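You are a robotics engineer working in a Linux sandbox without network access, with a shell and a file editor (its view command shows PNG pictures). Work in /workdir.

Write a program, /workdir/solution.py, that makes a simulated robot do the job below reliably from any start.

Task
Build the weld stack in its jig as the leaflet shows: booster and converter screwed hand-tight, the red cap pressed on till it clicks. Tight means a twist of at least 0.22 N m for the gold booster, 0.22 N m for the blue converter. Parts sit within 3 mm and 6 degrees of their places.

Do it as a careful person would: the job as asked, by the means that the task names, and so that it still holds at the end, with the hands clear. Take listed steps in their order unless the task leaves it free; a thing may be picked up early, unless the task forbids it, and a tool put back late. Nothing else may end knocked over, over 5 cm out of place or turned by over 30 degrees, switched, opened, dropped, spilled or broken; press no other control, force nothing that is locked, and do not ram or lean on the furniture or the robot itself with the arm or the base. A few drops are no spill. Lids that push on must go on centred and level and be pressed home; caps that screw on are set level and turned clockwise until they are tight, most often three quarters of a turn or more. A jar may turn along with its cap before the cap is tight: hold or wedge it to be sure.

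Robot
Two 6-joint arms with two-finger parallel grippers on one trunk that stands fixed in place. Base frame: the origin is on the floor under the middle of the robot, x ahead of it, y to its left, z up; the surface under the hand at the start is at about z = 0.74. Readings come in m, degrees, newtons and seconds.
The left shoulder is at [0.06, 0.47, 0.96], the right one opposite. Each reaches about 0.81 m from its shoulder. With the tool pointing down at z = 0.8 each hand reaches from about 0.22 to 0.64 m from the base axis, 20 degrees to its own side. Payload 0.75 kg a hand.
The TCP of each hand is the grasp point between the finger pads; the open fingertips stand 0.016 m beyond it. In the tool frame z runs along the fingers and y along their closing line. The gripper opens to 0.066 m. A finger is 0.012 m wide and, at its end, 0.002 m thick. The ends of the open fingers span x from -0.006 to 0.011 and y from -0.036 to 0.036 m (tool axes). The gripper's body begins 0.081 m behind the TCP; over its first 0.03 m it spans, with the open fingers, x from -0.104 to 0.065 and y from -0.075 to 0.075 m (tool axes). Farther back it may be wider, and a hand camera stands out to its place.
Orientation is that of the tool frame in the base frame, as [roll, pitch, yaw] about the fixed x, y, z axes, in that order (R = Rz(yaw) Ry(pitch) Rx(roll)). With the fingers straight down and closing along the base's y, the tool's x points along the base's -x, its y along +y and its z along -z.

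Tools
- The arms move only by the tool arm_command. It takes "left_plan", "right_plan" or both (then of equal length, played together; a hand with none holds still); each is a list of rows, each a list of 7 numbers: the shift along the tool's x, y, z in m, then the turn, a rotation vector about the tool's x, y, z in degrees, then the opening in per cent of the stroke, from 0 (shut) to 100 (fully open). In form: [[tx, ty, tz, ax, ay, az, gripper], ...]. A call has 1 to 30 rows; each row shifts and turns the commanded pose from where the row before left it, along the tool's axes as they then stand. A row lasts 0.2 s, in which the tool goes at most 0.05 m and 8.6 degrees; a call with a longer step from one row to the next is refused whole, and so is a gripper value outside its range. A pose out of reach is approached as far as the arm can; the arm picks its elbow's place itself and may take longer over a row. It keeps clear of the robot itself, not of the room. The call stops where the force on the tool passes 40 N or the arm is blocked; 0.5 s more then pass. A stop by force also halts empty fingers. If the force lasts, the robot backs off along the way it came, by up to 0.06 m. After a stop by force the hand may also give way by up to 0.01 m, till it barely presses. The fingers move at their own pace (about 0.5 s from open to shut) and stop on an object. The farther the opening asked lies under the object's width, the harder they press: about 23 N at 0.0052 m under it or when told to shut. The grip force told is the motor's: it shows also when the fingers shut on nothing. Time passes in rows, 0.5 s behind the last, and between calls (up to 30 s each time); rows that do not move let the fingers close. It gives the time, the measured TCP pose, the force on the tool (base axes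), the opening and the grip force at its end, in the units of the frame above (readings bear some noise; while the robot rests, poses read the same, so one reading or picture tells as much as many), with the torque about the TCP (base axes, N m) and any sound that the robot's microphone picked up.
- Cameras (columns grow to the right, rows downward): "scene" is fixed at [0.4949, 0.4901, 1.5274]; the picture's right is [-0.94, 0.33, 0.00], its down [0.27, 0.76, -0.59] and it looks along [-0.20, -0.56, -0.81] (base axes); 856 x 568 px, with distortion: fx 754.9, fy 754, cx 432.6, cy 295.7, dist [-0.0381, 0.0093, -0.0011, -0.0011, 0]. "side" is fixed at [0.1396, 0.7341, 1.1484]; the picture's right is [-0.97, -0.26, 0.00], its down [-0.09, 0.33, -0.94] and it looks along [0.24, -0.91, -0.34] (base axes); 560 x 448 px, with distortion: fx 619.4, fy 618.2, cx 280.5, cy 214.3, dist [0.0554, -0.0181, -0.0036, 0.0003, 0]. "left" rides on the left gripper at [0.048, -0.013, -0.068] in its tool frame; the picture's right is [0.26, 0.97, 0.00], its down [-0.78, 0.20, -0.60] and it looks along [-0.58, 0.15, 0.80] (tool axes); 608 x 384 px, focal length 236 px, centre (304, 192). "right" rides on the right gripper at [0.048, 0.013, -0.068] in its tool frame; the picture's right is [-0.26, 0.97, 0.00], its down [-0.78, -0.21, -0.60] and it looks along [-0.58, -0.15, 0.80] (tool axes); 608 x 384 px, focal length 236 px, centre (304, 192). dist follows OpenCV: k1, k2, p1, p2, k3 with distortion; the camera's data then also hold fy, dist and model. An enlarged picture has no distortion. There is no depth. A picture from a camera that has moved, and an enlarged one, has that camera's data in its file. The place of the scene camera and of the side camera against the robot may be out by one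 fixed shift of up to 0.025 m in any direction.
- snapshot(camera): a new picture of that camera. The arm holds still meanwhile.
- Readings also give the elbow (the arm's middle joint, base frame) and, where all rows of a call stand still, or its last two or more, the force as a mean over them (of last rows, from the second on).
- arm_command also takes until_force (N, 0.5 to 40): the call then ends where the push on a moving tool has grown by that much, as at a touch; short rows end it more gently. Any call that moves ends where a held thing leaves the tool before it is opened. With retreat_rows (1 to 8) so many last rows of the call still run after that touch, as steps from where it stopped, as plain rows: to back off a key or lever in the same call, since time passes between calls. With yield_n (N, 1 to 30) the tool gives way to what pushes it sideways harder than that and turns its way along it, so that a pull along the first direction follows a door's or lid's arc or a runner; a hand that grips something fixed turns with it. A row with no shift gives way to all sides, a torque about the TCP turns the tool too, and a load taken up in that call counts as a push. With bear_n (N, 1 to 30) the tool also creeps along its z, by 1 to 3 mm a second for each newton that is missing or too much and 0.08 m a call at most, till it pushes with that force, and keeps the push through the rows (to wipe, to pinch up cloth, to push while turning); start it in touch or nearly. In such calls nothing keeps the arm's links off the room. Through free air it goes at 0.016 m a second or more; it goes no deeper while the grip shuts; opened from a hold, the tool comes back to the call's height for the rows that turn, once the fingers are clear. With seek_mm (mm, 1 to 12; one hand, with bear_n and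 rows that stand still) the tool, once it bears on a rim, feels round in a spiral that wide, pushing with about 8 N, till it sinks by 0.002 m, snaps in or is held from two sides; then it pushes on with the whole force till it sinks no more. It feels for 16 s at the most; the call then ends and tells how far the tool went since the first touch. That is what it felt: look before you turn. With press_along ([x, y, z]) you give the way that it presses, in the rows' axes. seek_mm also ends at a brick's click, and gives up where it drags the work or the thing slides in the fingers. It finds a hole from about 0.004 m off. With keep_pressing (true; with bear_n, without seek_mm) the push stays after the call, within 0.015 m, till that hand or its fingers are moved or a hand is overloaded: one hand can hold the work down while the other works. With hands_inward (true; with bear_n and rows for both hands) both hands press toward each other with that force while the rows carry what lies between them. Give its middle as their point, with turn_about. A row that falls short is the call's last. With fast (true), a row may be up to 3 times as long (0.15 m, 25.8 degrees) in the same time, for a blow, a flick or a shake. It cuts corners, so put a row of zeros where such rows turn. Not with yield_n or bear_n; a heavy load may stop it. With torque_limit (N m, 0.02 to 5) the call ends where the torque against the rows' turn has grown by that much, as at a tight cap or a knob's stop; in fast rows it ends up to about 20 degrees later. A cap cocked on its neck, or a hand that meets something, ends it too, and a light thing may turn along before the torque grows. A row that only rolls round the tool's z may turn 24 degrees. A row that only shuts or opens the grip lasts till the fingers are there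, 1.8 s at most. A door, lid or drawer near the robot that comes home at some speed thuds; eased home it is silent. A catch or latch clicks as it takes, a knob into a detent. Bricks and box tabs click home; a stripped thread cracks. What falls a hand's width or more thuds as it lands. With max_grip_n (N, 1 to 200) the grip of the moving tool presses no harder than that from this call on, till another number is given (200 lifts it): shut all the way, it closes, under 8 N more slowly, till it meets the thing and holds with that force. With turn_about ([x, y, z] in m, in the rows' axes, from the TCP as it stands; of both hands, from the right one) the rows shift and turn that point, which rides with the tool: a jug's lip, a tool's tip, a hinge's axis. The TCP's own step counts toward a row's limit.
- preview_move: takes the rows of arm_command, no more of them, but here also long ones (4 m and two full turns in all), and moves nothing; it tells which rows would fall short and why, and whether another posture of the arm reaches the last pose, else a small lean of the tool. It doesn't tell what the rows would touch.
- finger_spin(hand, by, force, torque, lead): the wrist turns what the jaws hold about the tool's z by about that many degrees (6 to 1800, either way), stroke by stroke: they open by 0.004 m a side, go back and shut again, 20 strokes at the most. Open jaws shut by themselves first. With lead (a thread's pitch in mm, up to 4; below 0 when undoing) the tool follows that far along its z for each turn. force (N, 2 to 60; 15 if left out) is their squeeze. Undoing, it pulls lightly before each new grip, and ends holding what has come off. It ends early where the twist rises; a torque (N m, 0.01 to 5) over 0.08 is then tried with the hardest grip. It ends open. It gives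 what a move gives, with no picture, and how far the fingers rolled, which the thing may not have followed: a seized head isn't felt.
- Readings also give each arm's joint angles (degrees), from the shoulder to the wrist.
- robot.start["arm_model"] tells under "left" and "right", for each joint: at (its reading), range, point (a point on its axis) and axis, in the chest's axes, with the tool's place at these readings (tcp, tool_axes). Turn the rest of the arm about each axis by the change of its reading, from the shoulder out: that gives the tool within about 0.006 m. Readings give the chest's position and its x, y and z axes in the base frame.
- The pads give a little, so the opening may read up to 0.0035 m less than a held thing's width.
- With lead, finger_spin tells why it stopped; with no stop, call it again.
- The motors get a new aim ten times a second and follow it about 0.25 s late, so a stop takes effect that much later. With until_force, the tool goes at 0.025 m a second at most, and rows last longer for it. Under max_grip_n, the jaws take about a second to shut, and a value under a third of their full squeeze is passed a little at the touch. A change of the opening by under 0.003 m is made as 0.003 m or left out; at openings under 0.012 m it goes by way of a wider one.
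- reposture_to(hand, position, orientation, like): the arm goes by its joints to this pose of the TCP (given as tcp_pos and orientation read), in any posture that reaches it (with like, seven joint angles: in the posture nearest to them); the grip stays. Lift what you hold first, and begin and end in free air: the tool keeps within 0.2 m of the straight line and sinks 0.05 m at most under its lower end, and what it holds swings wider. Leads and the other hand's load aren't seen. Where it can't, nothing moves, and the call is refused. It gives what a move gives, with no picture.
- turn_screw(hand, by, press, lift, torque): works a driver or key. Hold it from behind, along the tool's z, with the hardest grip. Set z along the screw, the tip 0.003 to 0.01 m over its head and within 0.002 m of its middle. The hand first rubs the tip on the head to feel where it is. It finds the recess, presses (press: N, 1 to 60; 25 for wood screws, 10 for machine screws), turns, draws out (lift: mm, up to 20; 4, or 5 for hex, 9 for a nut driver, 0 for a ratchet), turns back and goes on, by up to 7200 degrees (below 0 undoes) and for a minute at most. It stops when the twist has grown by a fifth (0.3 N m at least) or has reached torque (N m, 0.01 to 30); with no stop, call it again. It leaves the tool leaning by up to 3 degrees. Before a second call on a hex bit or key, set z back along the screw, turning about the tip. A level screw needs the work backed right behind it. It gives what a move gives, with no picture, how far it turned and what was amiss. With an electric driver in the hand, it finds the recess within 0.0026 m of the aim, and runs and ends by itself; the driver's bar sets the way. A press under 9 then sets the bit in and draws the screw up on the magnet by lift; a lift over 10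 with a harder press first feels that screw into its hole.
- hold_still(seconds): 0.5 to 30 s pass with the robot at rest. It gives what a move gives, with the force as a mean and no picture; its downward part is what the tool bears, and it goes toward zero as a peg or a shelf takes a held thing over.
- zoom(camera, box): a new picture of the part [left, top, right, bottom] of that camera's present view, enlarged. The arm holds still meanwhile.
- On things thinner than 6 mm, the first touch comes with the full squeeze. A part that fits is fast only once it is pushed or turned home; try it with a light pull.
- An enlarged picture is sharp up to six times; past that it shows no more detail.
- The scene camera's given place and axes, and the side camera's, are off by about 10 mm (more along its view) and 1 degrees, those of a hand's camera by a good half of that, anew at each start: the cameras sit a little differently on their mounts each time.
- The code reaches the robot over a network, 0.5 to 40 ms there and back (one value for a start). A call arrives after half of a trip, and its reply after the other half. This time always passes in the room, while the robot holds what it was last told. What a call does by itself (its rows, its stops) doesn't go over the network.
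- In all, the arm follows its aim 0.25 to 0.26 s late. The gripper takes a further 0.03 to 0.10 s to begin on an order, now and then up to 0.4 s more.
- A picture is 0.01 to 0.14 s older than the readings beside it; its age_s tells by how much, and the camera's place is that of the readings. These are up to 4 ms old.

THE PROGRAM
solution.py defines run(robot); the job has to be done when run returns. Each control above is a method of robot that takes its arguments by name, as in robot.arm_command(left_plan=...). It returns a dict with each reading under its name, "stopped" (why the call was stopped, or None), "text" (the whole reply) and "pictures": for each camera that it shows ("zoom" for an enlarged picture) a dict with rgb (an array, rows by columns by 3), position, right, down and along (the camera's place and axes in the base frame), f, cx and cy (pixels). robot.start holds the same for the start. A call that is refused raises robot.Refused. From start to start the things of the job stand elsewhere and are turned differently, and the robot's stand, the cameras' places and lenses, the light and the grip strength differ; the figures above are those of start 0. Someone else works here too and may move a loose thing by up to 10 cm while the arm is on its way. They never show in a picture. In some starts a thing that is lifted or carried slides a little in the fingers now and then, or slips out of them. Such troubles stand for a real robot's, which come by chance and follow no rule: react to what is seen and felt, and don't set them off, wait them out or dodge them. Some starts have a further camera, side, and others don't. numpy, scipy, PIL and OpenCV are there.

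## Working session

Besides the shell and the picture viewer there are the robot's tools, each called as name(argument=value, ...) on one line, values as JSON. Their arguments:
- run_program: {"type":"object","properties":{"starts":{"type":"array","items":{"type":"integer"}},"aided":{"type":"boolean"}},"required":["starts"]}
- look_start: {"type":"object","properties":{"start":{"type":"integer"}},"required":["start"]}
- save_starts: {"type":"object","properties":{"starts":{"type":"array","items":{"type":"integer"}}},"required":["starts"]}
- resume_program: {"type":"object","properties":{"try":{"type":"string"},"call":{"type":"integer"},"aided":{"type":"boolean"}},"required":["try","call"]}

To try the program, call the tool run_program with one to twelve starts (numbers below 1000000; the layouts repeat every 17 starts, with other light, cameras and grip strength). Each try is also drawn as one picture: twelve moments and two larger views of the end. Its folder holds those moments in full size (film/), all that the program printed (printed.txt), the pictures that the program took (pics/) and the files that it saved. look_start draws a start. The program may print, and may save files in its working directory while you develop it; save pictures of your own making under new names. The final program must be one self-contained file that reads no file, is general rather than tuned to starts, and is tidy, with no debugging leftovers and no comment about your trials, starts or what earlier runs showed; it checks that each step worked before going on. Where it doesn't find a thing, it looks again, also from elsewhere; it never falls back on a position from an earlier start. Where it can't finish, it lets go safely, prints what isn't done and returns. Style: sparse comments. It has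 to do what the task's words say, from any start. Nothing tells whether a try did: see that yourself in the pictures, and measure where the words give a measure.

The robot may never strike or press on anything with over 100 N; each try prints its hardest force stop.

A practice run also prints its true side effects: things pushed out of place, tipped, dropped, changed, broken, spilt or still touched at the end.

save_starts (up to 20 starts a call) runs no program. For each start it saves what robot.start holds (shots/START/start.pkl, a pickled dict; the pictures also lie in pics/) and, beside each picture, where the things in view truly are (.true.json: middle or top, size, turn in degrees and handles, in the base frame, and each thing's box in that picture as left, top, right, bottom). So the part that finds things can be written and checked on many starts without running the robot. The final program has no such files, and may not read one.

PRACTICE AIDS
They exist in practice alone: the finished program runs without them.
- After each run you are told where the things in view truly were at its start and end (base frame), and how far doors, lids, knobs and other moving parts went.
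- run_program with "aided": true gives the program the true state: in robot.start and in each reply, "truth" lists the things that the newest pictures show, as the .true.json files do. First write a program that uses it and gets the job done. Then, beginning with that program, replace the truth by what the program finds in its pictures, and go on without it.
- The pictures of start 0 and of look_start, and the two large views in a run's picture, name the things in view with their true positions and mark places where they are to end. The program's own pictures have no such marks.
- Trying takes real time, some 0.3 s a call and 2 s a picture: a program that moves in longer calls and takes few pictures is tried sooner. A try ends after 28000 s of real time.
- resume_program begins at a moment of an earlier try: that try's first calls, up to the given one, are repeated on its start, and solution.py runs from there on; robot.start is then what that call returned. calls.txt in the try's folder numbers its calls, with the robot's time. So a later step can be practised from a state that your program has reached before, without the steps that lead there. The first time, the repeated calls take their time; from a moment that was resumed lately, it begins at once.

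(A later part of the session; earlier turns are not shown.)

```bash
cd /workdir && wc -l src/*.py dev/*.py && cat src/a_geometry.py
```

```text
   300 src/a_geometry.py
   227 src/b_vision.py
   264 src/c_arm.py
   361 src/d_cell.py
   212 src/e_handling.py
   119 src/f_stack.py
    78 src/z_dev.py
    23 dev/ana1.py
    37 dev/ana2.py
    32 dev/ana3.py
    18 dev/ana4.py
    18 dev/col1.py
    46 dev/exp1.py
    20 dev/exp2.py
    43 dev/exp3.py
    36 dev/exp4.py
    26 dev/exp5.py
    16 dev/exp6.py
    19 dev/exp7.py
     8 dev/exp8.py
    49 dev/kin.py
    12 dev/layouts.py
     3 dev/lib.py
    34 dev/models.py
    13 dev/mont.py
    13 dev/plot.py
    61 dev/shape.py
    12 dev/t1.py
    15 dev/t2.py
    12 dev/t3.py
     6 dev/t4.py
   175 dev/vis.py
  2308 total
"""Builds the weld stack in its jig: horn, washer, booster, ring, washer, converter, cap.

The arms are calibrated against the jig, which also fixes the frame used throughout.
Things are found by colour and measured by fitting their edges. One hand works while the
other one's camera watches from the side.
"""
import copy
import itertools

import cv2
import numpy as np
from scipy.linalg import block_diag
from scipy.optimize import least_squares
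from scipy.spatial import ConvexHull
from scipy.spatial.transform import Rotation

MM = 0.001
DEG = np.pi / 180
TABLE = 0.74
UP = np.array([0.0, 0.0, 1.0])
norm = np.linalg.norm


class Trouble(Exception):
    """A step went wrong and may be tried again."""


# ---------------------------------------------------------------- poses

def rot_x(a):
    c, s = np.cos(a), np.sin(a)
    return np.array([[1, 0, 0], [0, c, -s], [0, s, c]])


def rot_y(a):
    c, s = np.cos(a), np.sin(a)
    return np.array([[c, 0, s], [0, 1, 0], [-s, 0, c]])


def rot_z(a):
    c, s = np.cos(a), np.sin(a)
    return np.array([[c, -s, 0], [s, c, 0], [0, 0, 1]])


def rot(vector):
    return cv2.Rodrigues(np.array(vector, float))[0]


def pose(R=np.eye(3), p=(0, 0, 0)):
    T = np.eye(4)
    T[:3, :3], T[:3, 3] = R, p
    return T


def inv(T):
    return pose(T[:3, :3].T, -T[:3, :3].T @ T[:3, 3])


def expm(x):
    return pose(rot(x[3:]), x[:3])


def logm(T):
    return np.concatenate([T[:3, 3], Rotation.from_matrix(T[:3, :3]).as_rotvec()])


def moved(T, shift):
    return pose(T[:3, :3], T[:3, 3] + shift)


def apply(T, points):
    return points @ T[:3, :3].T + T[:3, 3]


def unit(v):
    return v / (norm(v, axis=-1, keepdims=True) + 1e-12)


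def heading(v):
    return np.arctan2(v[1], v[0])


def angle(a, b):
    return np.arctan2(norm(np.cross(a, b)), a @ b)


def leaning(azimuth, tilt):
    """Tool axes with the fingers tilted from straight down towards azimuth, camera beneath."""
    return rot_z(azimuth) @ rot_y(np.pi - tilt)


def spread(mm, degrees, R=np.eye(3)):
    """Covariance of a pose with axes R, from its deviations along and about the outer axes."""
    sd = np.concatenate([np.broadcast_to(mm, 3) * MM, np.broadcast_to(degrees, 3) * DEG])
    turn = block_diag(R, R)
    return turn.T @ np.diag(sd ** 2) @ turn


# ---------------------------------------------------------------- shapes

class Profile:
    """A solid given by a closed outline in mm that runs from the bottom outwards and up."""

    def __init__(self, outline, at=(0, 0), faint=()):
        self.outline = np.array(outline, float) * MM
        self.at = np.array([*at, 0]) * MM
        self.faint = faint
        self.sides = list(zip(self.outline, np.roll(self.outline, -1, 0)))
        half = np.broadcast_to(self.outline[:, :-1].max(0), 2)
        self.box = np.array([[*-half, self.outline[:, -1].min()], [*half, self.outline[:, -1].max()]])

    def blocks(self, start, way, length):
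        start = start - self.at
        ends = (self.box[:, None] - start) / np.where(abs(way) < 1e-9, 1e-9, way)
        near = np.maximum(ends.min(0).max(1), 1.2 * MM)
        far = np.minimum(ends.max(0).min(1), length)
        hit = far > near
        steps = near[hit, None] + (far - near)[hit, None] * np.linspace(0.02, 0.99, 28) ** 1.4
        points = start[hit, None] + way[hit, None] * steps[..., None]
        inside = np.zeros(steps.shape, bool)
        z = points[..., 2]
        for a, b in self.sides:
            if a[-1] != b[-1]:
                section = a + ((z - a[-1]) / (b[-1] - a[-1]))[..., None] * (b - a)
                inside ^= ((a[-1] > z) != (b[-1] > z)) & self.within(points, section)
        hit[hit] = inside.any(1)
        return hit


class Lathe(Profile):
    """Outline of (radius, z)."""

    @staticmethod
    def within(points, section):
        return np.hypot(points[..., 0], points[..., 1]) < section[..., 0]

    def edges(self, eye):
        eye = eye - self.at
        turn = np.arange(48) * 2 * np.pi / 48
        ring = np.stack([np.cos(turn), np.sin(turn), 0 * turn], 1)
        along = np.linspace(0.08, 0.92, 12)[:, None]
        normals = [unit(np.array([b[1] - a[1], a[0] - b[0]])) for a, b in self.sides]
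        for i, ((r, z), (r2, z2)) in enumerate(self.sides):
            if r > 0 and i not in self.faint:
                points = ring * r + UP * z
                facing = [((ring * n[0] + UP * n[1]) * (eye - points)).sum(1) > 0
                          for n in (normals[i - 1], normals[i])]
                shown = facing[0] | facing[1]
                yield points[shown] + self.at, ring[shown] @ rot_z(np.pi / 2).T
            if r == r2 and z2 - z > 3 * MM and r < norm(eye[:2]):
                for side in (1, -1):
                    out = rot_z(heading(eye) + side * np.arccos(r / norm(eye[:2])))[:, 0]
                    yield out * r + UP * (z + along * (z2 - z)) + self.at, np.tile(UP, (12, 1))


class Block(Profile):
    """Outline of (half length, half width, z)."""

    @staticmethod
    def within(points, section):
        return (abs(points[..., :2]) < section[..., :2]).all(-1)

    def edges(self, eye):
        axes = np.eye(3)

        def shown(point, *faces):
            for i, k, side in faces:
                a, b = self.sides[i]
                if (eye - point) @ (axes[k] * side * (b[2] - a[2]) + UP * (a[k] - b[k])) > 0:
                    return True
            return False

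        across, along = np.linspace(-0.88, 0.88, 16)[:, None], np.linspace(0.15, 0.85, 6)[:, None]
        for i, (a, b) in enumerate(self.sides):
            if a[0] == 0:
                continue
            for k, side in itertools.product((0, 1), (1, -1)):
                middle = axes[k] * side * a[k] + UP * a[2]
                if i not in self.faint and shown(middle, (i - 1, k, side), (i, k, side)):
                    yield middle + across * axes[1 - k] * a[1 - k], np.tile(axes[1 - k], (16, 1))
            for corner in itertools.product((1, -1), (1, -1), (1,)):
                if abs(b[2] - a[2]) > 4 * MM and shown(a * corner, (i, 0, corner[0]), (i, 1, corner[1])):
                    yield (a + along * (b - a)) * corner, np.tile(unit((b - a) * corner), (6, 1))


class Wire:
    """Straight edges between pairs of points in mm."""

    def __init__(self, pairs):
        self.pairs = np.array(pairs, float) * MM

    def edges(self, eye):
        for a, b in self.pairs:
            yield a + np.linspace(0.06, 0.94, 24)[:, None] * (b - a), np.tile(unit(b - a), (24, 1))

    def blocks(self, start, way, length):
        return np.zeros(len(start), bool)


class Hull:
    """A convex piece of the hand, from sections (z, x from, x to, y from, y to) in mm."""

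    def __init__(self, *sections):
        rings = np.array([[(x0, y0, z), (x1, y0, z), (x1, y1, z), (x0, y1, z)]
                          for z, x0, x1, y0, y1 in sections], float) * MM
        self.planes = ConvexHull(rings.reshape(-1, 3)).equations
        pairs = [(ring[k - 1], ring[k]) for ring in rings[[0, -1]] for k in range(4)]
        pairs += [pair for a, b in zip(rings, rings[1:]) for pair in zip(a, b)]
        points = [np.linspace(a, b, 2 + int(norm(b - a) / (8 * MM - 0.15 * a[2]))) for a, b in pairs]
        self.points = np.unique(np.vstack(points).round(5), axis=0)

    def blocks(self, start, way, length):
        depth = start @ self.planes[:, :3].T + self.planes[:, 3] - 0.7 * MM
        rate = way @ self.planes[:, :3].T
        cross = -depth / np.where(abs(rate) < 1e-9, 1e-9, rate)
        near = np.where(rate < 0, cross, 0).max(1)
        far = np.where(rate >= 0, cross, np.inf).min(1)
        return np.maximum(near, 0) < np.minimum(far, length)


# ---------------------------------------------------------------- the things

class Thing:
    """Its pose is in the jig-fixed base frame or, while a hand holds it, in that tool's frame."""

    def __init__(self, name, solids, bounds=(), colour=None, rests=(pose(),), turn=0):
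        self.name, self.solids, self.colour, self.rests, self.turn = name, solids, colour, rests, turn
        self.bounds = np.array(bounds, float) * MM
        self.height = max((b[-1] for b in self.bounds), default=0)
        self.radius = max((np.hypot(b[0], b[1]) + b[2] for b in self.bounds), default=0)
        self.size = np.hypot(self.radius, self.height / 2)
        self.pose, self.hand = None, None

    def at(self, T):
        other = copy.copy(self)
        other.pose = T
        return other

    def middle(self, T=None):
        return apply(self.pose if T is None else T, UP * self.height / 2)

    def upright(self):
        return self.pose[2, 2] > 0.99

    def alike(self, T):
        """The poses in which it looks as it does at T."""
        return [T @ pose(rot_z(turn * DEG)) for turn in range(0, 360, self.turn or 15)]

    def skin(self):
        """Points on its bounds (half length, half width, rounding, z from, z to), in its own frame."""
        turn = np.arange(12) * np.pi / 6 + 0.01
        ring = np.stack([np.cos(turn), np.sin(turn)], 1)
        return np.array([(*xy, z) for hx, hy, r, *zs in self.bounds for z in zs
                         for xy in np.sign(ring) * (hx, hy) + ring * r])

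    def distance(self, points):
        local = apply(inv(self.pose), points)[:, None]
        half, rounding, low, high = self.bounds[:, :2], *self.bounds[:, 2:].T
        off = abs(local[..., :2]) - half
        flat = norm(np.maximum(off, 0), axis=2) + np.minimum(off.max(2), 0) - rounding
        tall = np.maximum(low - local[..., 2], local[..., 2] - high)
        outside = np.hypot(np.maximum(flat, 0), np.maximum(tall, 0))
        return (outside + np.minimum(np.maximum(flat, tall), 0)).min(1)


def lying(tilt, height):
    return pose(rot_y(tilt * DEG), UP * height * MM)


def make_things():
    jig = Thing("jig", [
        Block([(0, 0, 0.7), (68, 45, 0.7), (68, 45, 8.7), (67, 44, 9.7), (0, 0, 9.7)], faint=(2, 3)),
        Block([(28.5, 13.5, 9.7), (44.05, 28.05, 9.7), (44.05, 28.05, 29.6), (28.5, 13.5, 29.6)]),
        *[Lathe([(0, 9.7), (4.75, 10.8), (4.25, 11.8), (0, 11.7)], at, faint=(2,))
          for at in itertools.product((58, -58), (33, -33))]],
        [(68, 45, 0, 0, 12), (44, 28, 0, 10, 30)], "blue", turn=180)
    horn = Thing("horn", [
        Block([(0, 0, 0), (27.85, 12.85, 0), (27.85, 12.85, 31), (28, 21, 38.8), (28, 21, 63),
               (27, 20, 64), (0, 0, 64)], faint=(2,)),
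        Lathe([(0, 64), (3.85, 64), (3.85, 75.8), (2.85, 76.8), (0, 76.8)])],
        [(28, 13, 0, 0, 35), (28, 21, 0, 35, 64), (0, 0, 4, 64, 77)], "grey", turn=180)
    booster = Thing("booster", [
        Lathe([(0, 10), (3.9, 10), (3.9, 0), (14.8, 0), (14.8, 27), (22.7, 27), (22.7, 32.7), (16.7, 32.7),
               (16.7, 62.5), (15.3, 63.9), (3.8, 63.9), (3.8, 75.6), (2.6, 76.8), (0, 76.8)], faint=(1,))],
        [(0, 0, 15, 0, 27), (0, 0, 23, 27, 33), (0, 0, 17, 33, 64), (0, 0, 4, 64, 77)], "gold",
        (lying(101.8, 28.5), pose()))
    converter = Thing("converter", [
        Lathe([(0, 10), (3.9, 10), (3.9, 0), (14.9, 0), (14.9, 13.6), (18.9, 13.6), (20.75, 15.5),
               (20.75, 62.5), (19.25, 64), (4.75, 64), (4.75, 74.2), (0, 74.2)], faint=(1,))],
        [(0, 0, 15, 0, 14), (0, 0, 21, 14, 64), (0, 0, 5, 64, 74)], "blue", (lying(90, 20.7), pose()))
    ring = Thing("ring", [Lathe([(17.5, 0), (26.8, 0), (26.8, 13.7), (17.5, 13.7)])],
                 [(0, 0, 27, 0, 14)], "dark")
    cap = Thing("cap", [Lathe([(0, 0), (8.9, 0), (8.9, 15), (8, 15.9), (0, 15.9)])],
                [(0, 0, 9, 0, 16)], "red")
    washers = [Thing(f"{which} washer", [Lathe([(4.4, 0), (14.8, 0), (14.8, 1.8), (4.4, 1.8)])],
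                     [(0, 0, 15, 0, 2)], "copper") for which in ("first", "second")]
    holder = Thing("holder", [Block([(0, 0, 0), (55, 28, 0), (55, 28, 5), (0, 0, 5)])],
                   [(55, 28, 0, 0, 5)], "pink", turn=180)
    leaflet = Thing("leaflet", [], [(100, 215, 0, 0, 330)])
    return jig, horn, booster, converter, ring, cap, washers, holder, leaflet
```

```bash
cd /workdir && cat src/b_vision.py
```

```text
# ---------------------------------------------------------------- pictures

MAT = np.array([84, 125, 111], np.float32)


class View:
    """A picture, the pose of its camera with that pose's covariance, and the hands as they stood."""

    def __init__(self, picture, camera, doubt, arms, owner=None):
        rgb = np.ascontiguousarray(picture["rgb"], np.uint8)
        self.f = picture["f"]
        self.centre = np.array([picture["cx"], picture["cy"]]) - 0.5
        if np.any(picture.get("dist")):
            lens, ideal = (np.array([[self.f, 0, self.centre[0]], [0, fy, self.centre[1]], [0, 0, 1]])
                           for fy in (picture.get("fy", self.f), self.f))
            rgb = cv2.undistort(rgb, lens, np.array(picture["dist"], float), None, ideal)
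        self.rgb = rgb  # dev
        self.image = cv2.GaussianBlur(rgb.astype(np.float32), (0, 0), 0.8)
        self.size = np.array(rgb.shape[1::-1])
        self.camera, self.doubt = camera, doubt
        self.tools = {arm.name: arm.tool() for arm in arms}
        self.hands = [(hull, inv(camera) @ arm.tool() @ T) for arm in arms for hull, T in arm.pieces()
                      if hull is FINGER or arm is not owner]
        self.masks, self.grain = None, None

    def pixel(self, local):
        return local[..., :2] / np.maximum(local[..., 2:], 1e-4) * self.f + self.centre

    def project(self, points):
        return self.pixel(apply(inv(self.camera), points))

    def on_plane(self, uv, z):
        ray = self.camera[:3, :3] @ np.append((uv - self.centre) / self.f, 1)
        return self.camera[:3, 3] + ray * (z - self.camera[2, 3]) / min(ray[2], -1e-3)

    def scale(self, point):
        """Pixels per metre there."""
        return self.f / max(apply(inv(self.camera), point)[2], 0.01)

    def place(self, thing):
        return self.tools[thing.hand] @ thing.pose if thing.hand else thing.pose

    def shows(self, uv):
        return ((uv > 4) & (uv < self.size - 5)).all(-1)

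    def lookup(self, image, uv):
        at = np.clip(np.round(uv).astype(int), 0, self.size - 1)
        return image[at[..., 1], at[..., 0]]

    def mask(self, colour):
        """Pixels of that colour, with the light evened out by the green mat."""
        if self.masks is None:
            hue, sat, val = cv2.split(cv2.cvtColor(self.image / 255, cv2.COLOR_RGB2HSV))
            green = (hue > 120) & (hue < 185) & (sat > 0.2) & (val > 0.15)
            gain = MAT / np.median(self.image[green], 0) if green.mean() > 0.03 else 1
            hue, sat, val = cv2.split(cv2.cvtColor(self.image * gain / 255, cv2.COLOR_RGB2HSV))
            mat = (hue > 135) & (hue < 182) & (sat > 0.22) & (sat < 0.55)
            self.masks = dict(
                mat=mat,
                blue=(hue > 195) & (hue < 240) & (sat > 0.45),
                gold=(hue > 35) & (hue < 70) & (sat > 0.45),
                copper=(hue > 12) & (hue < 45) & (sat > 0.35),
                red=((hue < 14) | (hue > 348)) & (sat > 0.42) & (val > 0.25),
                pink=((hue < 8) | (hue > 295)) & (sat > 0.1) & (sat < 0.45) & (val > 0.3),
                grey=~mat & (sat < 0.3) & (hue > 100) & (hue < 300) & (val > 0.27) | (sat < 0.08) & (val > 0.4),
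                dark=~mat & (sat < 0.3) & (val < 0.48),
                paper=(sat < 0.2) & (val > 0.58))
        return self.masks[colour]

    def blobs(self, colour):
        """Middles and areas of the patches of that colour."""
        mask = cv2.morphologyEx(self.mask(colour).astype(np.uint8), cv2.MORPH_OPEN, np.ones((2, 2)))
        mask = cv2.morphologyEx(mask, cv2.MORPH_CLOSE, np.ones((3, 3)))
        _, _, stats, middles = cv2.connectedComponentsWithStats(mask)
        return [(uv, area) for uv, area in zip(middles[1:], stats[1:, 4]) if area > 8]

    def agreement(self, trace, span):
        """How well the traced edges meet edges of their direction, for each shift up to span."""
        if self.grain is None:
            soft = cv2.GaussianBlur(self.image, (0, 0), 2)
            gx, gy = (cv2.Sobel(soft, cv2.CV_32F, *d) / 8 for d in ((1, 0), (0, 1)))
            xx, xy, yy = (gx * gx).sum(2), (gx * gy).sum(2), (gy * gy).sum(2)
            self.grain = np.stack([xx - yy, 2 * xy]) / (xx + yy + 9)
        a, b = np.pad(self.grain, ((0, 0), (span, span), (span, span)))
        n = 2 * span + 1
        score = np.zeros((n, n), np.float32)
        for (u, v), (nx, ny) in zip(np.round(trace.uv).astype(int).tolist(), trace.normal.tolist()):
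            score += a[v:v + n, u:u + n] * (nx * nx - ny * ny) + b[v:v + n, u:u + n] * (2 * nx * ny)
        return score / (len(trace.uv) + 10)


class Trace:
    """The visible edge points of a thing at T (in the camera's frame) and the picture's edges near them."""

    def __init__(self, view, thing, T, blockers, reach):
        self.view = view
        eye = inv(T)[:3, 3]
        edges = [edge for solid in thing.solids for edge in solid.edges(eye)]
        points, tangents = (np.vstack(column) for column in zip(*edges))
        local = apply(T, points)
        keep = (local[:, 2] > 0.01) & view.shows(view.pixel(local))
        for solid, S in [(solid, T) for solid in thing.solids] + blockers:
            back = inv(S)
            start = apply(back, local[keep])
            keep[keep] = ~solid.blocks(start, unit(back[:3, 3] - start), norm(local[keep], axis=1))
        self.share = keep.mean()
        self.points, self.uv = points[keep], view.pixel(local[keep])
        tangent = unit(view.pixel(local[keep] + tangents[keep] @ T[:3, :3].T * 1e-4) - self.uv)
        self.normal = tangent[:, ::-1] * (1, -1)
        self.offsets = self.strength = np.zeros((len(self.uv), 1))
        if len(self.uv) and reach:
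            self.find_edges(tangent, int(np.ceil(reach)) + 2)

    def find_edges(self, tangent, reach):
        steps = np.arange(-reach, reach + 1.0)
        line = self.uv[:, None] + self.normal[:, None] * steps[:, None]
        profile = np.mean([cv2.remap(self.view.image, (line + tangent[:, None] * k).astype(np.float32), None,
                                     cv2.INTER_LINEAR, borderMode=cv2.BORDER_REPLICATE)
                           for k in (-2.5, 0, 2.5)], 0)
        slope = norm(profile[:, 2:] - profile[:, :-2], axis=2) / 2
        a, b, c = slope[:, :-2], slope[:, 1:-1], slope[:, 2:]
        peaks = np.where((b >= a) & (b > c), b, 0)
        offsets = steps[2:-2] + (a - c) / np.minimum(2 * (a - 2 * b + c), -1e-6)
        best = np.argsort(-peaks, 1)[:, :4]
        self.offsets = np.take_along_axis(offsets, best, 1)
        peaks = np.take_along_axis(peaks, best, 1)
        self.strength = peaks ** 2 / (peaks ** 2 + 16)

    def linearise(self, T):
        """How far the points have moved along their normals, and the slopes by camera and by thing."""
        local = apply(T, self.points)
        depth = np.maximum(local[:, 2:], 1e-3)
        slope = np.hstack([self.normal, -(self.normal * local[:, :2]).sum(1, keepdims=True) / depth])
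        slope *= self.view.f / depth
        own = slope @ T[:3, :3]
        gone = ((self.view.pixel(local) - self.uv) * self.normal).sum(1)
        return gone, -np.hstack([slope, np.cross(local, slope)]), np.hstack([own, np.cross(self.points, own)])

    def pull(self, gone, sigma):
        off = self.offsets - gone[:, None]
        weight = self.strength * np.exp(-0.5 * np.minimum((off / sigma) ** 2, 80))
        total = weight.sum(1)
        return (weight * off).sum(1) / (total + 1e-12), total / (total + 0.15)


class Fit:
    """Shifts cameras and things, within their covariances, till model edges lie on picture edges."""

    def __init__(self, views, doubts, others=()):
        self.views, self.things, self.others = views, list(doubts), others
        self.prior = np.linalg.inv(block_diag(*[view.doubt for view in views], *doubts.values()))
        self.moves = {item: np.eye(4) for item in views + self.things}
        self.traces, self.found, self.information = {}, {}, self.prior

    def camera(self, view):
        return view.camera @ self.moves[view]

    def pose(self, thing):
        return thing.pose @ self.moves[thing]

    def seen(self, view, thing):
        return inv(self.camera(view)) @ view.place(thing) @ self.moves.get(thing, np.eye(4))

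    def trace(self, reach):
        for view, thing in itertools.product(self.views, self.things):
            blockers = [(solid, self.seen(view, other)) for other in [*self.things, *self.others]
                        if other is not thing for solid in other.solids]
            hands = view.hands if len(thing.bounds) else []
            self.traces[view, thing] = Trace(view, thing, self.seen(view, thing), blockers + hands, reach)

    def step(self, sigma, shift=None):
        items = list(self.moves)
        H = self.prior.copy()
        b = -self.prior @ np.concatenate([logm(move) for move in self.moves.values()])
        for (view, thing), trace in self.traces.items():
            gone, *slopes = trace.linearise(self.seen(view, thing))
            pull, weight = trace.pull(gone, sigma) if shift is None else (trace.normal @ shift - gone, gone * 0 + 1)
            self.found[view, thing] = weight
            J = np.hstack(slopes)
            rows = np.concatenate([6 * items.index(item) + np.arange(6) for item in (view, thing)])
            H[np.ix_(rows, rows)] += J.T @ (J * weight[:, None]) / (2 * sigma) ** 2
            b[rows] += J.T @ (weight * pull) / (2 * sigma) ** 2
        for item, change in zip(items, np.linalg.solve(H, b).reshape(-1, 6)):
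            self.moves[item] = self.moves[item] @ expm(change)
        self.information = H

    def solve(self, reach=8, finest=0.8):
        sigma = reach / 2
        while True:
            self.trace(max(2.5 * sigma, 3))
            for _ in range(5):
                self.step(sigma)
            if sigma <= finest:
                return self
            sigma = max(0.55 * sigma, finest)

    def quality(self, thing=None, view=None):
        """The share of edge points that met an edge."""
        weights = np.concatenate([w for (v, t), w in self.found.items() if thing in (t, None) and view in (v, None)])
        return weights.sum() / (len(weights) + 8)

    def covariance(self, item):
        k = 6 * list(self.moves).index(item)
        return np.linalg.inv(self.information)[k:k + 6, k:k + 6]


def locate(view, guesses, span, others=(), tries=3):
    """The best fit among guesses (thing, covariance), each tried up to span pixels away."""
    starts = []
    for thing, doubt in guesses:
        fit = Fit([view], {thing: doubt}, others)
        fit.trace(0)
        score = view.agreement(fit.traces[view, thing], int(span))
        for _ in range(1 + tries // len(guesses)):
            v, u = np.unravel_index(score.argmax(), score.shape)
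            starts.append((score[v, u], fit, np.array([u, v]) - int(span)))
            cv2.circle(score, (int(u), int(v)), 8, -9, -1)
    fits = []
    for _, fit, shift in sorted(starts, key=lambda start: -start[0])[:tries]:
        fit = copy.copy(fit)
        fit.moves, fit.traces, fit.found = dict(fit.moves), dict(fit.traces), {}
        for _ in range(3):
            fit.step(5, shift)
        fits.append(fit.solve(12))
    return max(fits, key=Fit.quality)
```

```bash
cd /workdir && cat src/c_arm.py
```

```text
# ---------------------------------------------------------------- one arm

UPPER_ARM, FOREARM, WRIST_TO_TCP = np.hypot(0.3, 0.05955), 0.3, 0.1997
ELBOW_BEND = np.arctan2(0.05955, 0.3)
LOWEST = np.array([-170, -95, 26, -165, -100, -168]) * DEG
HIGHEST = np.array([170, 66, 160, 165, 120, 168]) * DEG
STROKE = 66 * MM
FINGER = Hull((16, -1.7, 8.7, 0, 1.7), (-15, -12.5, 14.5, 2.9, 15.2), (-32, -17, 19, 4.5, 22),
              (-52, -22, 24, 6, 26), (-76, -13, 15, 6, 28))
RAIL = Hull((-75, -25, 28, -75, 75), (-101, -25, 28, -75, 75))
HOUSING = Hull((-90, -108, -55, -24, 24), (-140, -108, -25, -24, 24))
CAMERA = Hull((-60, 40, 67, -13, 13), (-92, 28, 67, -13, 13))
WRIST = Hull((-101, -26, 26, -30, 30), (-225, -26, 26, -30, 30))


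def fingertips(opening):
    """The finger edges that the hand's own camera sees."""
    edges = np.array([[(8.7, 0.05, 16.1), (-1.65, -0.05, 15.8)], [(-1.65, -0.05, 15.8), (-12.5, 2.9, -15)],
                      [(8.1, 1.6, 16.3), (14.5, 15.2, -15)]]) + (0, opening / MM / 2, 0)
    return Thing("fingertips", [Wire(edges * (1, side, 1)) for side in (1, -1)])


class Arm:
    """Joint angles q are as read. The calibration holds joint offsets, camera seat and base shift."""

    def __init__(self, robot, name):
        self.robot, self.name = robot, name
        self.side = 1 if name == "right" else -1
        self.shoulder = np.array([0.06, -0.47 * self.side, 0.96])
        self.calibration = np.zeros(15)
        self.aim, self.grip, self.weight, self.droop = None, 100, 0, np.zeros(6)
        self.read(robot.start)
        picture = robot.start["pictures"][name]
        self.mount = inv(self.reading) @ camera_pose(picture)
        self.lens = picture["f"], np.array([picture["cx"], picture["cy"]]), np.array(picture["rgb"].shape[1::-1])

    def chain(self, q):
        """The tool's pose, the joints' axes and a point on each."""
        q = q * (self.side, 1, 1, self.side, 1, self.side)
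        waist = rot_z(q[0])
        elbow = self.shoulder + (waist @ rot_y(q[1] + ELBOW_BEND))[:, 2] * UPPER_ARM
        forearm = waist @ rot_y(q[1] + q[2]) @ rot_z(q[3])
        wrist = elbow + forearm[:, 2] * FOREARM
        hand = forearm @ rot_y(q[4]) @ rot_z(q[5])
        axes = np.array([UP * self.side, waist[:, 1], waist[:, 1], forearm[:, 2] * self.side, forearm[:, 1],
                         hand[:, 2] * self.side])
        points = np.array([self.shoulder, self.shoulder, elbow, wrist, wrist, wrist])
        return pose(hand, wrist + hand[:, 2] * WRIST_TO_TCP), axes, points

    def jacobian(self, q):
        T, axes, points = self.chain(q)
        return np.vstack([np.cross(axes, T[:3, 3] - points).T, axes.T])

    def tool(self, q=None):
        q = self.q if q is None else q
        return moved(self.chain(q + self.calibration[:6])[0], self.calibration[12:])

    def seat(self):
        return self.mount @ expm(self.calibration[6:12])

    def camera(self, q=None):
        return self.tool(q) @ self.seat()

    def pieces(self, opening=None):
        half = (self.opening if opening is None else opening) / 2
        fingers = [(FINGER, pose(np.diag([1, side, 1]), (0, side * half, 0))) for side in (1, -1)]
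        camera = CAMERA, pose(p=(0, 13 * MM * self.side, 0))
        return fingers + [camera] + [(hull, np.eye(4)) for hull in (RAIL, HOUSING, WRIST)]

    def joints(self, T, near=None):
        """The readings at which the tool truly stands at T, or None."""
        wrist = T[:3, 3] - T[:3, 2] * WRIST_TO_TCP - self.calibration[12:] - self.shoulder
        cos = (wrist @ wrist - UPPER_ARM ** 2 - FOREARM ** 2) / (2 * UPPER_ARM * FOREARM)
        if abs(cos) > 1:
            return None
        bend, waist = np.arccos(cos), heading(wrist)
        lift = angle(UP, wrist) - np.arctan2(FOREARM * np.sin(bend), UPPER_ARM + FOREARM * cos)
        M = (rot_z(waist) @ rot_y(lift + bend)).T @ T[:3, :3]
        options = [np.array([waist * self.side, lift - ELBOW_BEND, bend + ELBOW_BEND,
                             self.side * np.arctan2(k * M[1, 2], k * M[0, 2]), k * angle(UP, M[:, 2]),
                             self.side * np.arctan2(k * M[2, 1], -k * M[2, 0])]) - self.calibration[:6]
                   for k in (1, -1)]
        if near is None:
            options = [q for q in options if (q > LOWEST).all() and (q < HIGHEST).all()]
            return min(options, key=lambda q: abs(q[3]) + 0.3 * abs(q[5]), default=None)
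        q = min(options, key=lambda q: norm(q - near))
        return q if (q > LOWEST - 4 * DEG).all() and (q < HIGHEST + 4 * DEG).all() and norm(q - near) < 2 else None

    def read(self, reply):
        def get(key):
            return np.array(reply[f"{self.name}_{key}"], float)

        self.reading = pose(Rotation.from_euler("xyz", get("orientation"), degrees=True).as_matrix(), get("tcp_pos"))
        self.opening, self.torque = float(get("opening")), get("wrist_torque")
        self.force = get("mean force" if f"{self.name}_mean force" in reply else "force")
        q = get("joint angles")[[0, 1, 3, 4, 5, 6]] * DEG
        T = self.chain(q)[0]
        error = np.concatenate([self.reading[:3, 3] - T[:3, 3], logm(self.reading @ inv(T))[3:]])
        weight = np.repeat([10.0, 1.0], 3)
        J = self.jacobian(q) * weight[:, None]
        self.q = q + np.linalg.solve(J.T @ J + np.eye(6), J.T @ (error * weight))
        return reply

    def slack(self, q):
        """The command's lead over a resting joint: its middle from gravity, its half width from friction."""
        T, axes, points = self.chain(q)
        elbow, wrist, tcp = (np.cross(p - points, axes)[:, 2] for p in (points[2], points[3], T[:3, 3]))
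        sag = -(elbow * (0, 1.35, 0, 0, 0, 0) + wrist * (0, 2.2, 1.45, 0, 0, 0) + tcp * (0, 0, 0, 2.5, 1.25, 0)
                + tcp * (0, 0.23, 0.15, 0.55, 0.2, 0) * self.weight)
        band = np.array([0.12, 0.43 + 0.46 * abs(sag[1]), 0.34, 0.16, 0.26, 0.16])
        return sag * DEG + self.droop, band * DEG

    def lead(self, q, start=None, state=None):
        """The command that takes each joint through its dead band to q, and where in the band it ends."""
        sag, band = self.slack(q)
        if start is None:
            start, state = self.q, self.state()
        way = np.clip((q - start) / (0.1 * DEG), -1, 1)
        state = np.where(state * np.sign(way) > 1, state, state + abs(way) * (np.sign(way) - state))
        return q + sag + band * state, state

    def state(self):
        if self.aim is None:
            return np.zeros(6)
        sag, band = self.slack(self.q)
        return np.clip((self.aim_joints() - self.q - sag) / band, -1.3, 1.3)

    def aim_joints(self):
        q = self.q
        for _ in range(4):
            T = self.chain(q)[0]
            error = np.concatenate([self.aim[:3, 3] - T[:3, 3], logm(self.aim @ inv(T))[3:]])
            J = self.jacobian(q)
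            q = q + np.linalg.solve(J.T @ J + 1e-5 * np.eye(6), J.T @ error)
        return q

    def command(self, q, halvings=3):
        """Sets the command anew, moving by the joints; a way that is refused is taken in halves."""
        T = self.chain(q)[0]
        try:
            reply = self.robot.reposture_to(
                hand=self.name, position=T[:3, 3].tolist(), like=np.insert(q / DEG, 2, 0).tolist(),
                orientation=Rotation.from_matrix(T[:3, :3]).as_euler("xyz", degrees=True).tolist())
        except self.robot.Refused as refusal:
            if not halvings:
                raise Trouble(f"the {self.name} arm can't move there: {refusal}")
            self.command((self.q + q) / 2, halvings - 1)
            return self.command(q, halvings - 1)
        self.aim = None
        if self.read(reply)["stopped"]:
            raise Trouble(f"the {self.name} arm was stopped: {reply['stopped']}")
        self.aim = T

    def jump(self, q):
        far = abs(q - self.q) > 3 * DEG
        self.command(self.lead(q)[0])
        self.droop -= np.clip(np.where(far, self.q - q, 0), -DEG, DEG) * (0, 0.5, 0.2, 0, 0.1, 0)

    def play(self, aims, **options):
        """Runs the command through these poses, a row each. Returns the last reply."""
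        if self.aim is None:
            self.command(self.lead(self.q)[0])
        rows = []
        for aim in aims:
            step = logm(inv(self.aim) @ aim)
            for left in range(1 + int(max(norm(step[:3]) / 0.04, norm(step[3:]) / (8 * DEG))), 0, -1):
                step = logm(inv(self.aim) @ aim) / left
                row = np.concatenate([step[:3].round(4), (step[3:] / DEG).round(2)])
                self.aim = self.aim @ expm(np.concatenate([row[:3], row[3:] * DEG]))
                rows.append([*row.tolist(), float(self.grip)])
        for k in range(0, len(rows), 30):
            reply = self.read(self.robot.arm_command(**{f"{self.name}_plan": rows[k:k + 30]}, **options))
            if reply["stopped"]:
                note("stopped", reply["stopped"])  # dev
                self.aim = None
                break
        return reply

    def follow(self, poses, **options):
        """Takes the tool through these true poses, making up for sag and friction."""
        aims, q, state = [], self.q, self.state()
        for T in poses:
            start, q = q, self.joints(T, q)
            if q is None:
                raise Trouble(f"out of the {self.name} arm's reach")
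            command, state = self.lead(q, start, state)
            aims.append(self.chain(command)[0])
        return self.play(aims, **options)

    def shift(self, by, step=8 * MM):
        start, count = self.tool(), 1 + int(norm(by) / step)
        self.follow([moved(start, by * (k + 1) / count) for k in range(count)])

    def nudge(self, by, rows=1):
        """Shifts the command without turning it, which the joints follow most evenly."""
        return self.play([moved(self.aim, by)] * rows)

    def easy_way(self):
        """The way down on which waist, shoulder and elbow all keep turning one way."""
        _, axes, points = self.chain(self.q)
        waist, shoulder, elbow = unit(np.cross(axes[:3], points[3] - points[:3]))
        return unit(1.3 * shoulder + elbow + 0.25 * waist)

    def reach(self, T):
        for _ in range(3):
            self.follow([T])
            miss = logm(inv(T) @ self.tool())
            if norm(miss[:3]) < 2 * MM and norm(miss[3:]) < 0.5 * DEG:
                break

    def glide(self, goal, point, way, finest=0.5 * MM):
        """Takes this point of the tool along way to the goal. Returns by how much it is off at the end.

        It is steered only as far as shoulder and elbow needn't turn back, and goes slowly at the end,
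        so that the joints creep and don't jerk.
        """
        start = self.tool()
        self.follow([moved(start, way * k * MM) for k in (1, 2, 3, 3)])
        free = self.force
        for _ in range(40):
            off = goal - apply(self.tool(), point)
            along = off @ way
            note("  glide %.1f" % (along / MM), ((off - way * along) / MM).round(1), self.force)  # dev
            if along < 0.6 * finest or (free - self.force) @ way > 7:
                break
            step = np.clip(along / 5, finest, 4 * MM)
            aside = 0.7 * (off - way * along)
            sideways = rot_z(heading(self.tool()[:3, 3] - self.shoulder))[:, 1]
            sideways = sideways * (sideways @ aside)
            rates = np.linalg.inv(self.jacobian(self.q))[1:3, :3]
            against = min((-(rates @ (aside - sideways)) / (rates @ way * step)).max(), 4)
            self.nudge(way * step + sideways + (aside - sideways) / max(against, 1), 5 if along < 8 * MM else 3)
        return off

    def sink(self, depth, limit):
        """Goes straight down by depth, or till the push from below has grown by limit."""
        start, free = self.tool()[2, 3], self.force[2]
        for _ in range(int(depth / MM) + 15):
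            gone = start - self.tool()[2, 3]
            note("  sink %.1f" % (gone / MM), (self.tool()[:3, 3] / MM).round(1), self.force)  # dev
            if gone > depth or self.force[2] - free > limit:
                break
            self.nudge(-UP * (0.7 if gone < 3 * MM else 1.5) * MM, 4)

    def relax(self):
        """Puts the command in the middle of the dead bands, where the arm doesn't creep."""
        self.play([self.chain(self.q + self.slack(self.q)[0])[0]])

    def set_opening(self, width):
        self.grip = np.clip(width / STROKE * 100, 0, 100)
        if self.aim is None:
            self.command(self.lead(self.q)[0])
        for _ in range(4):
            before = self.opening
            self.play([self.aim] * 2)
            if abs(self.opening - width) < 1.5 * MM or (abs(self.opening - before) < 0.3 * MM and _):
                break


def camera_pose(picture):
    axes = np.array([picture["right"], picture["down"], picture["along"]]).T
    return pose(Rotation.from_matrix(axes).as_matrix(), picture["position"])
```

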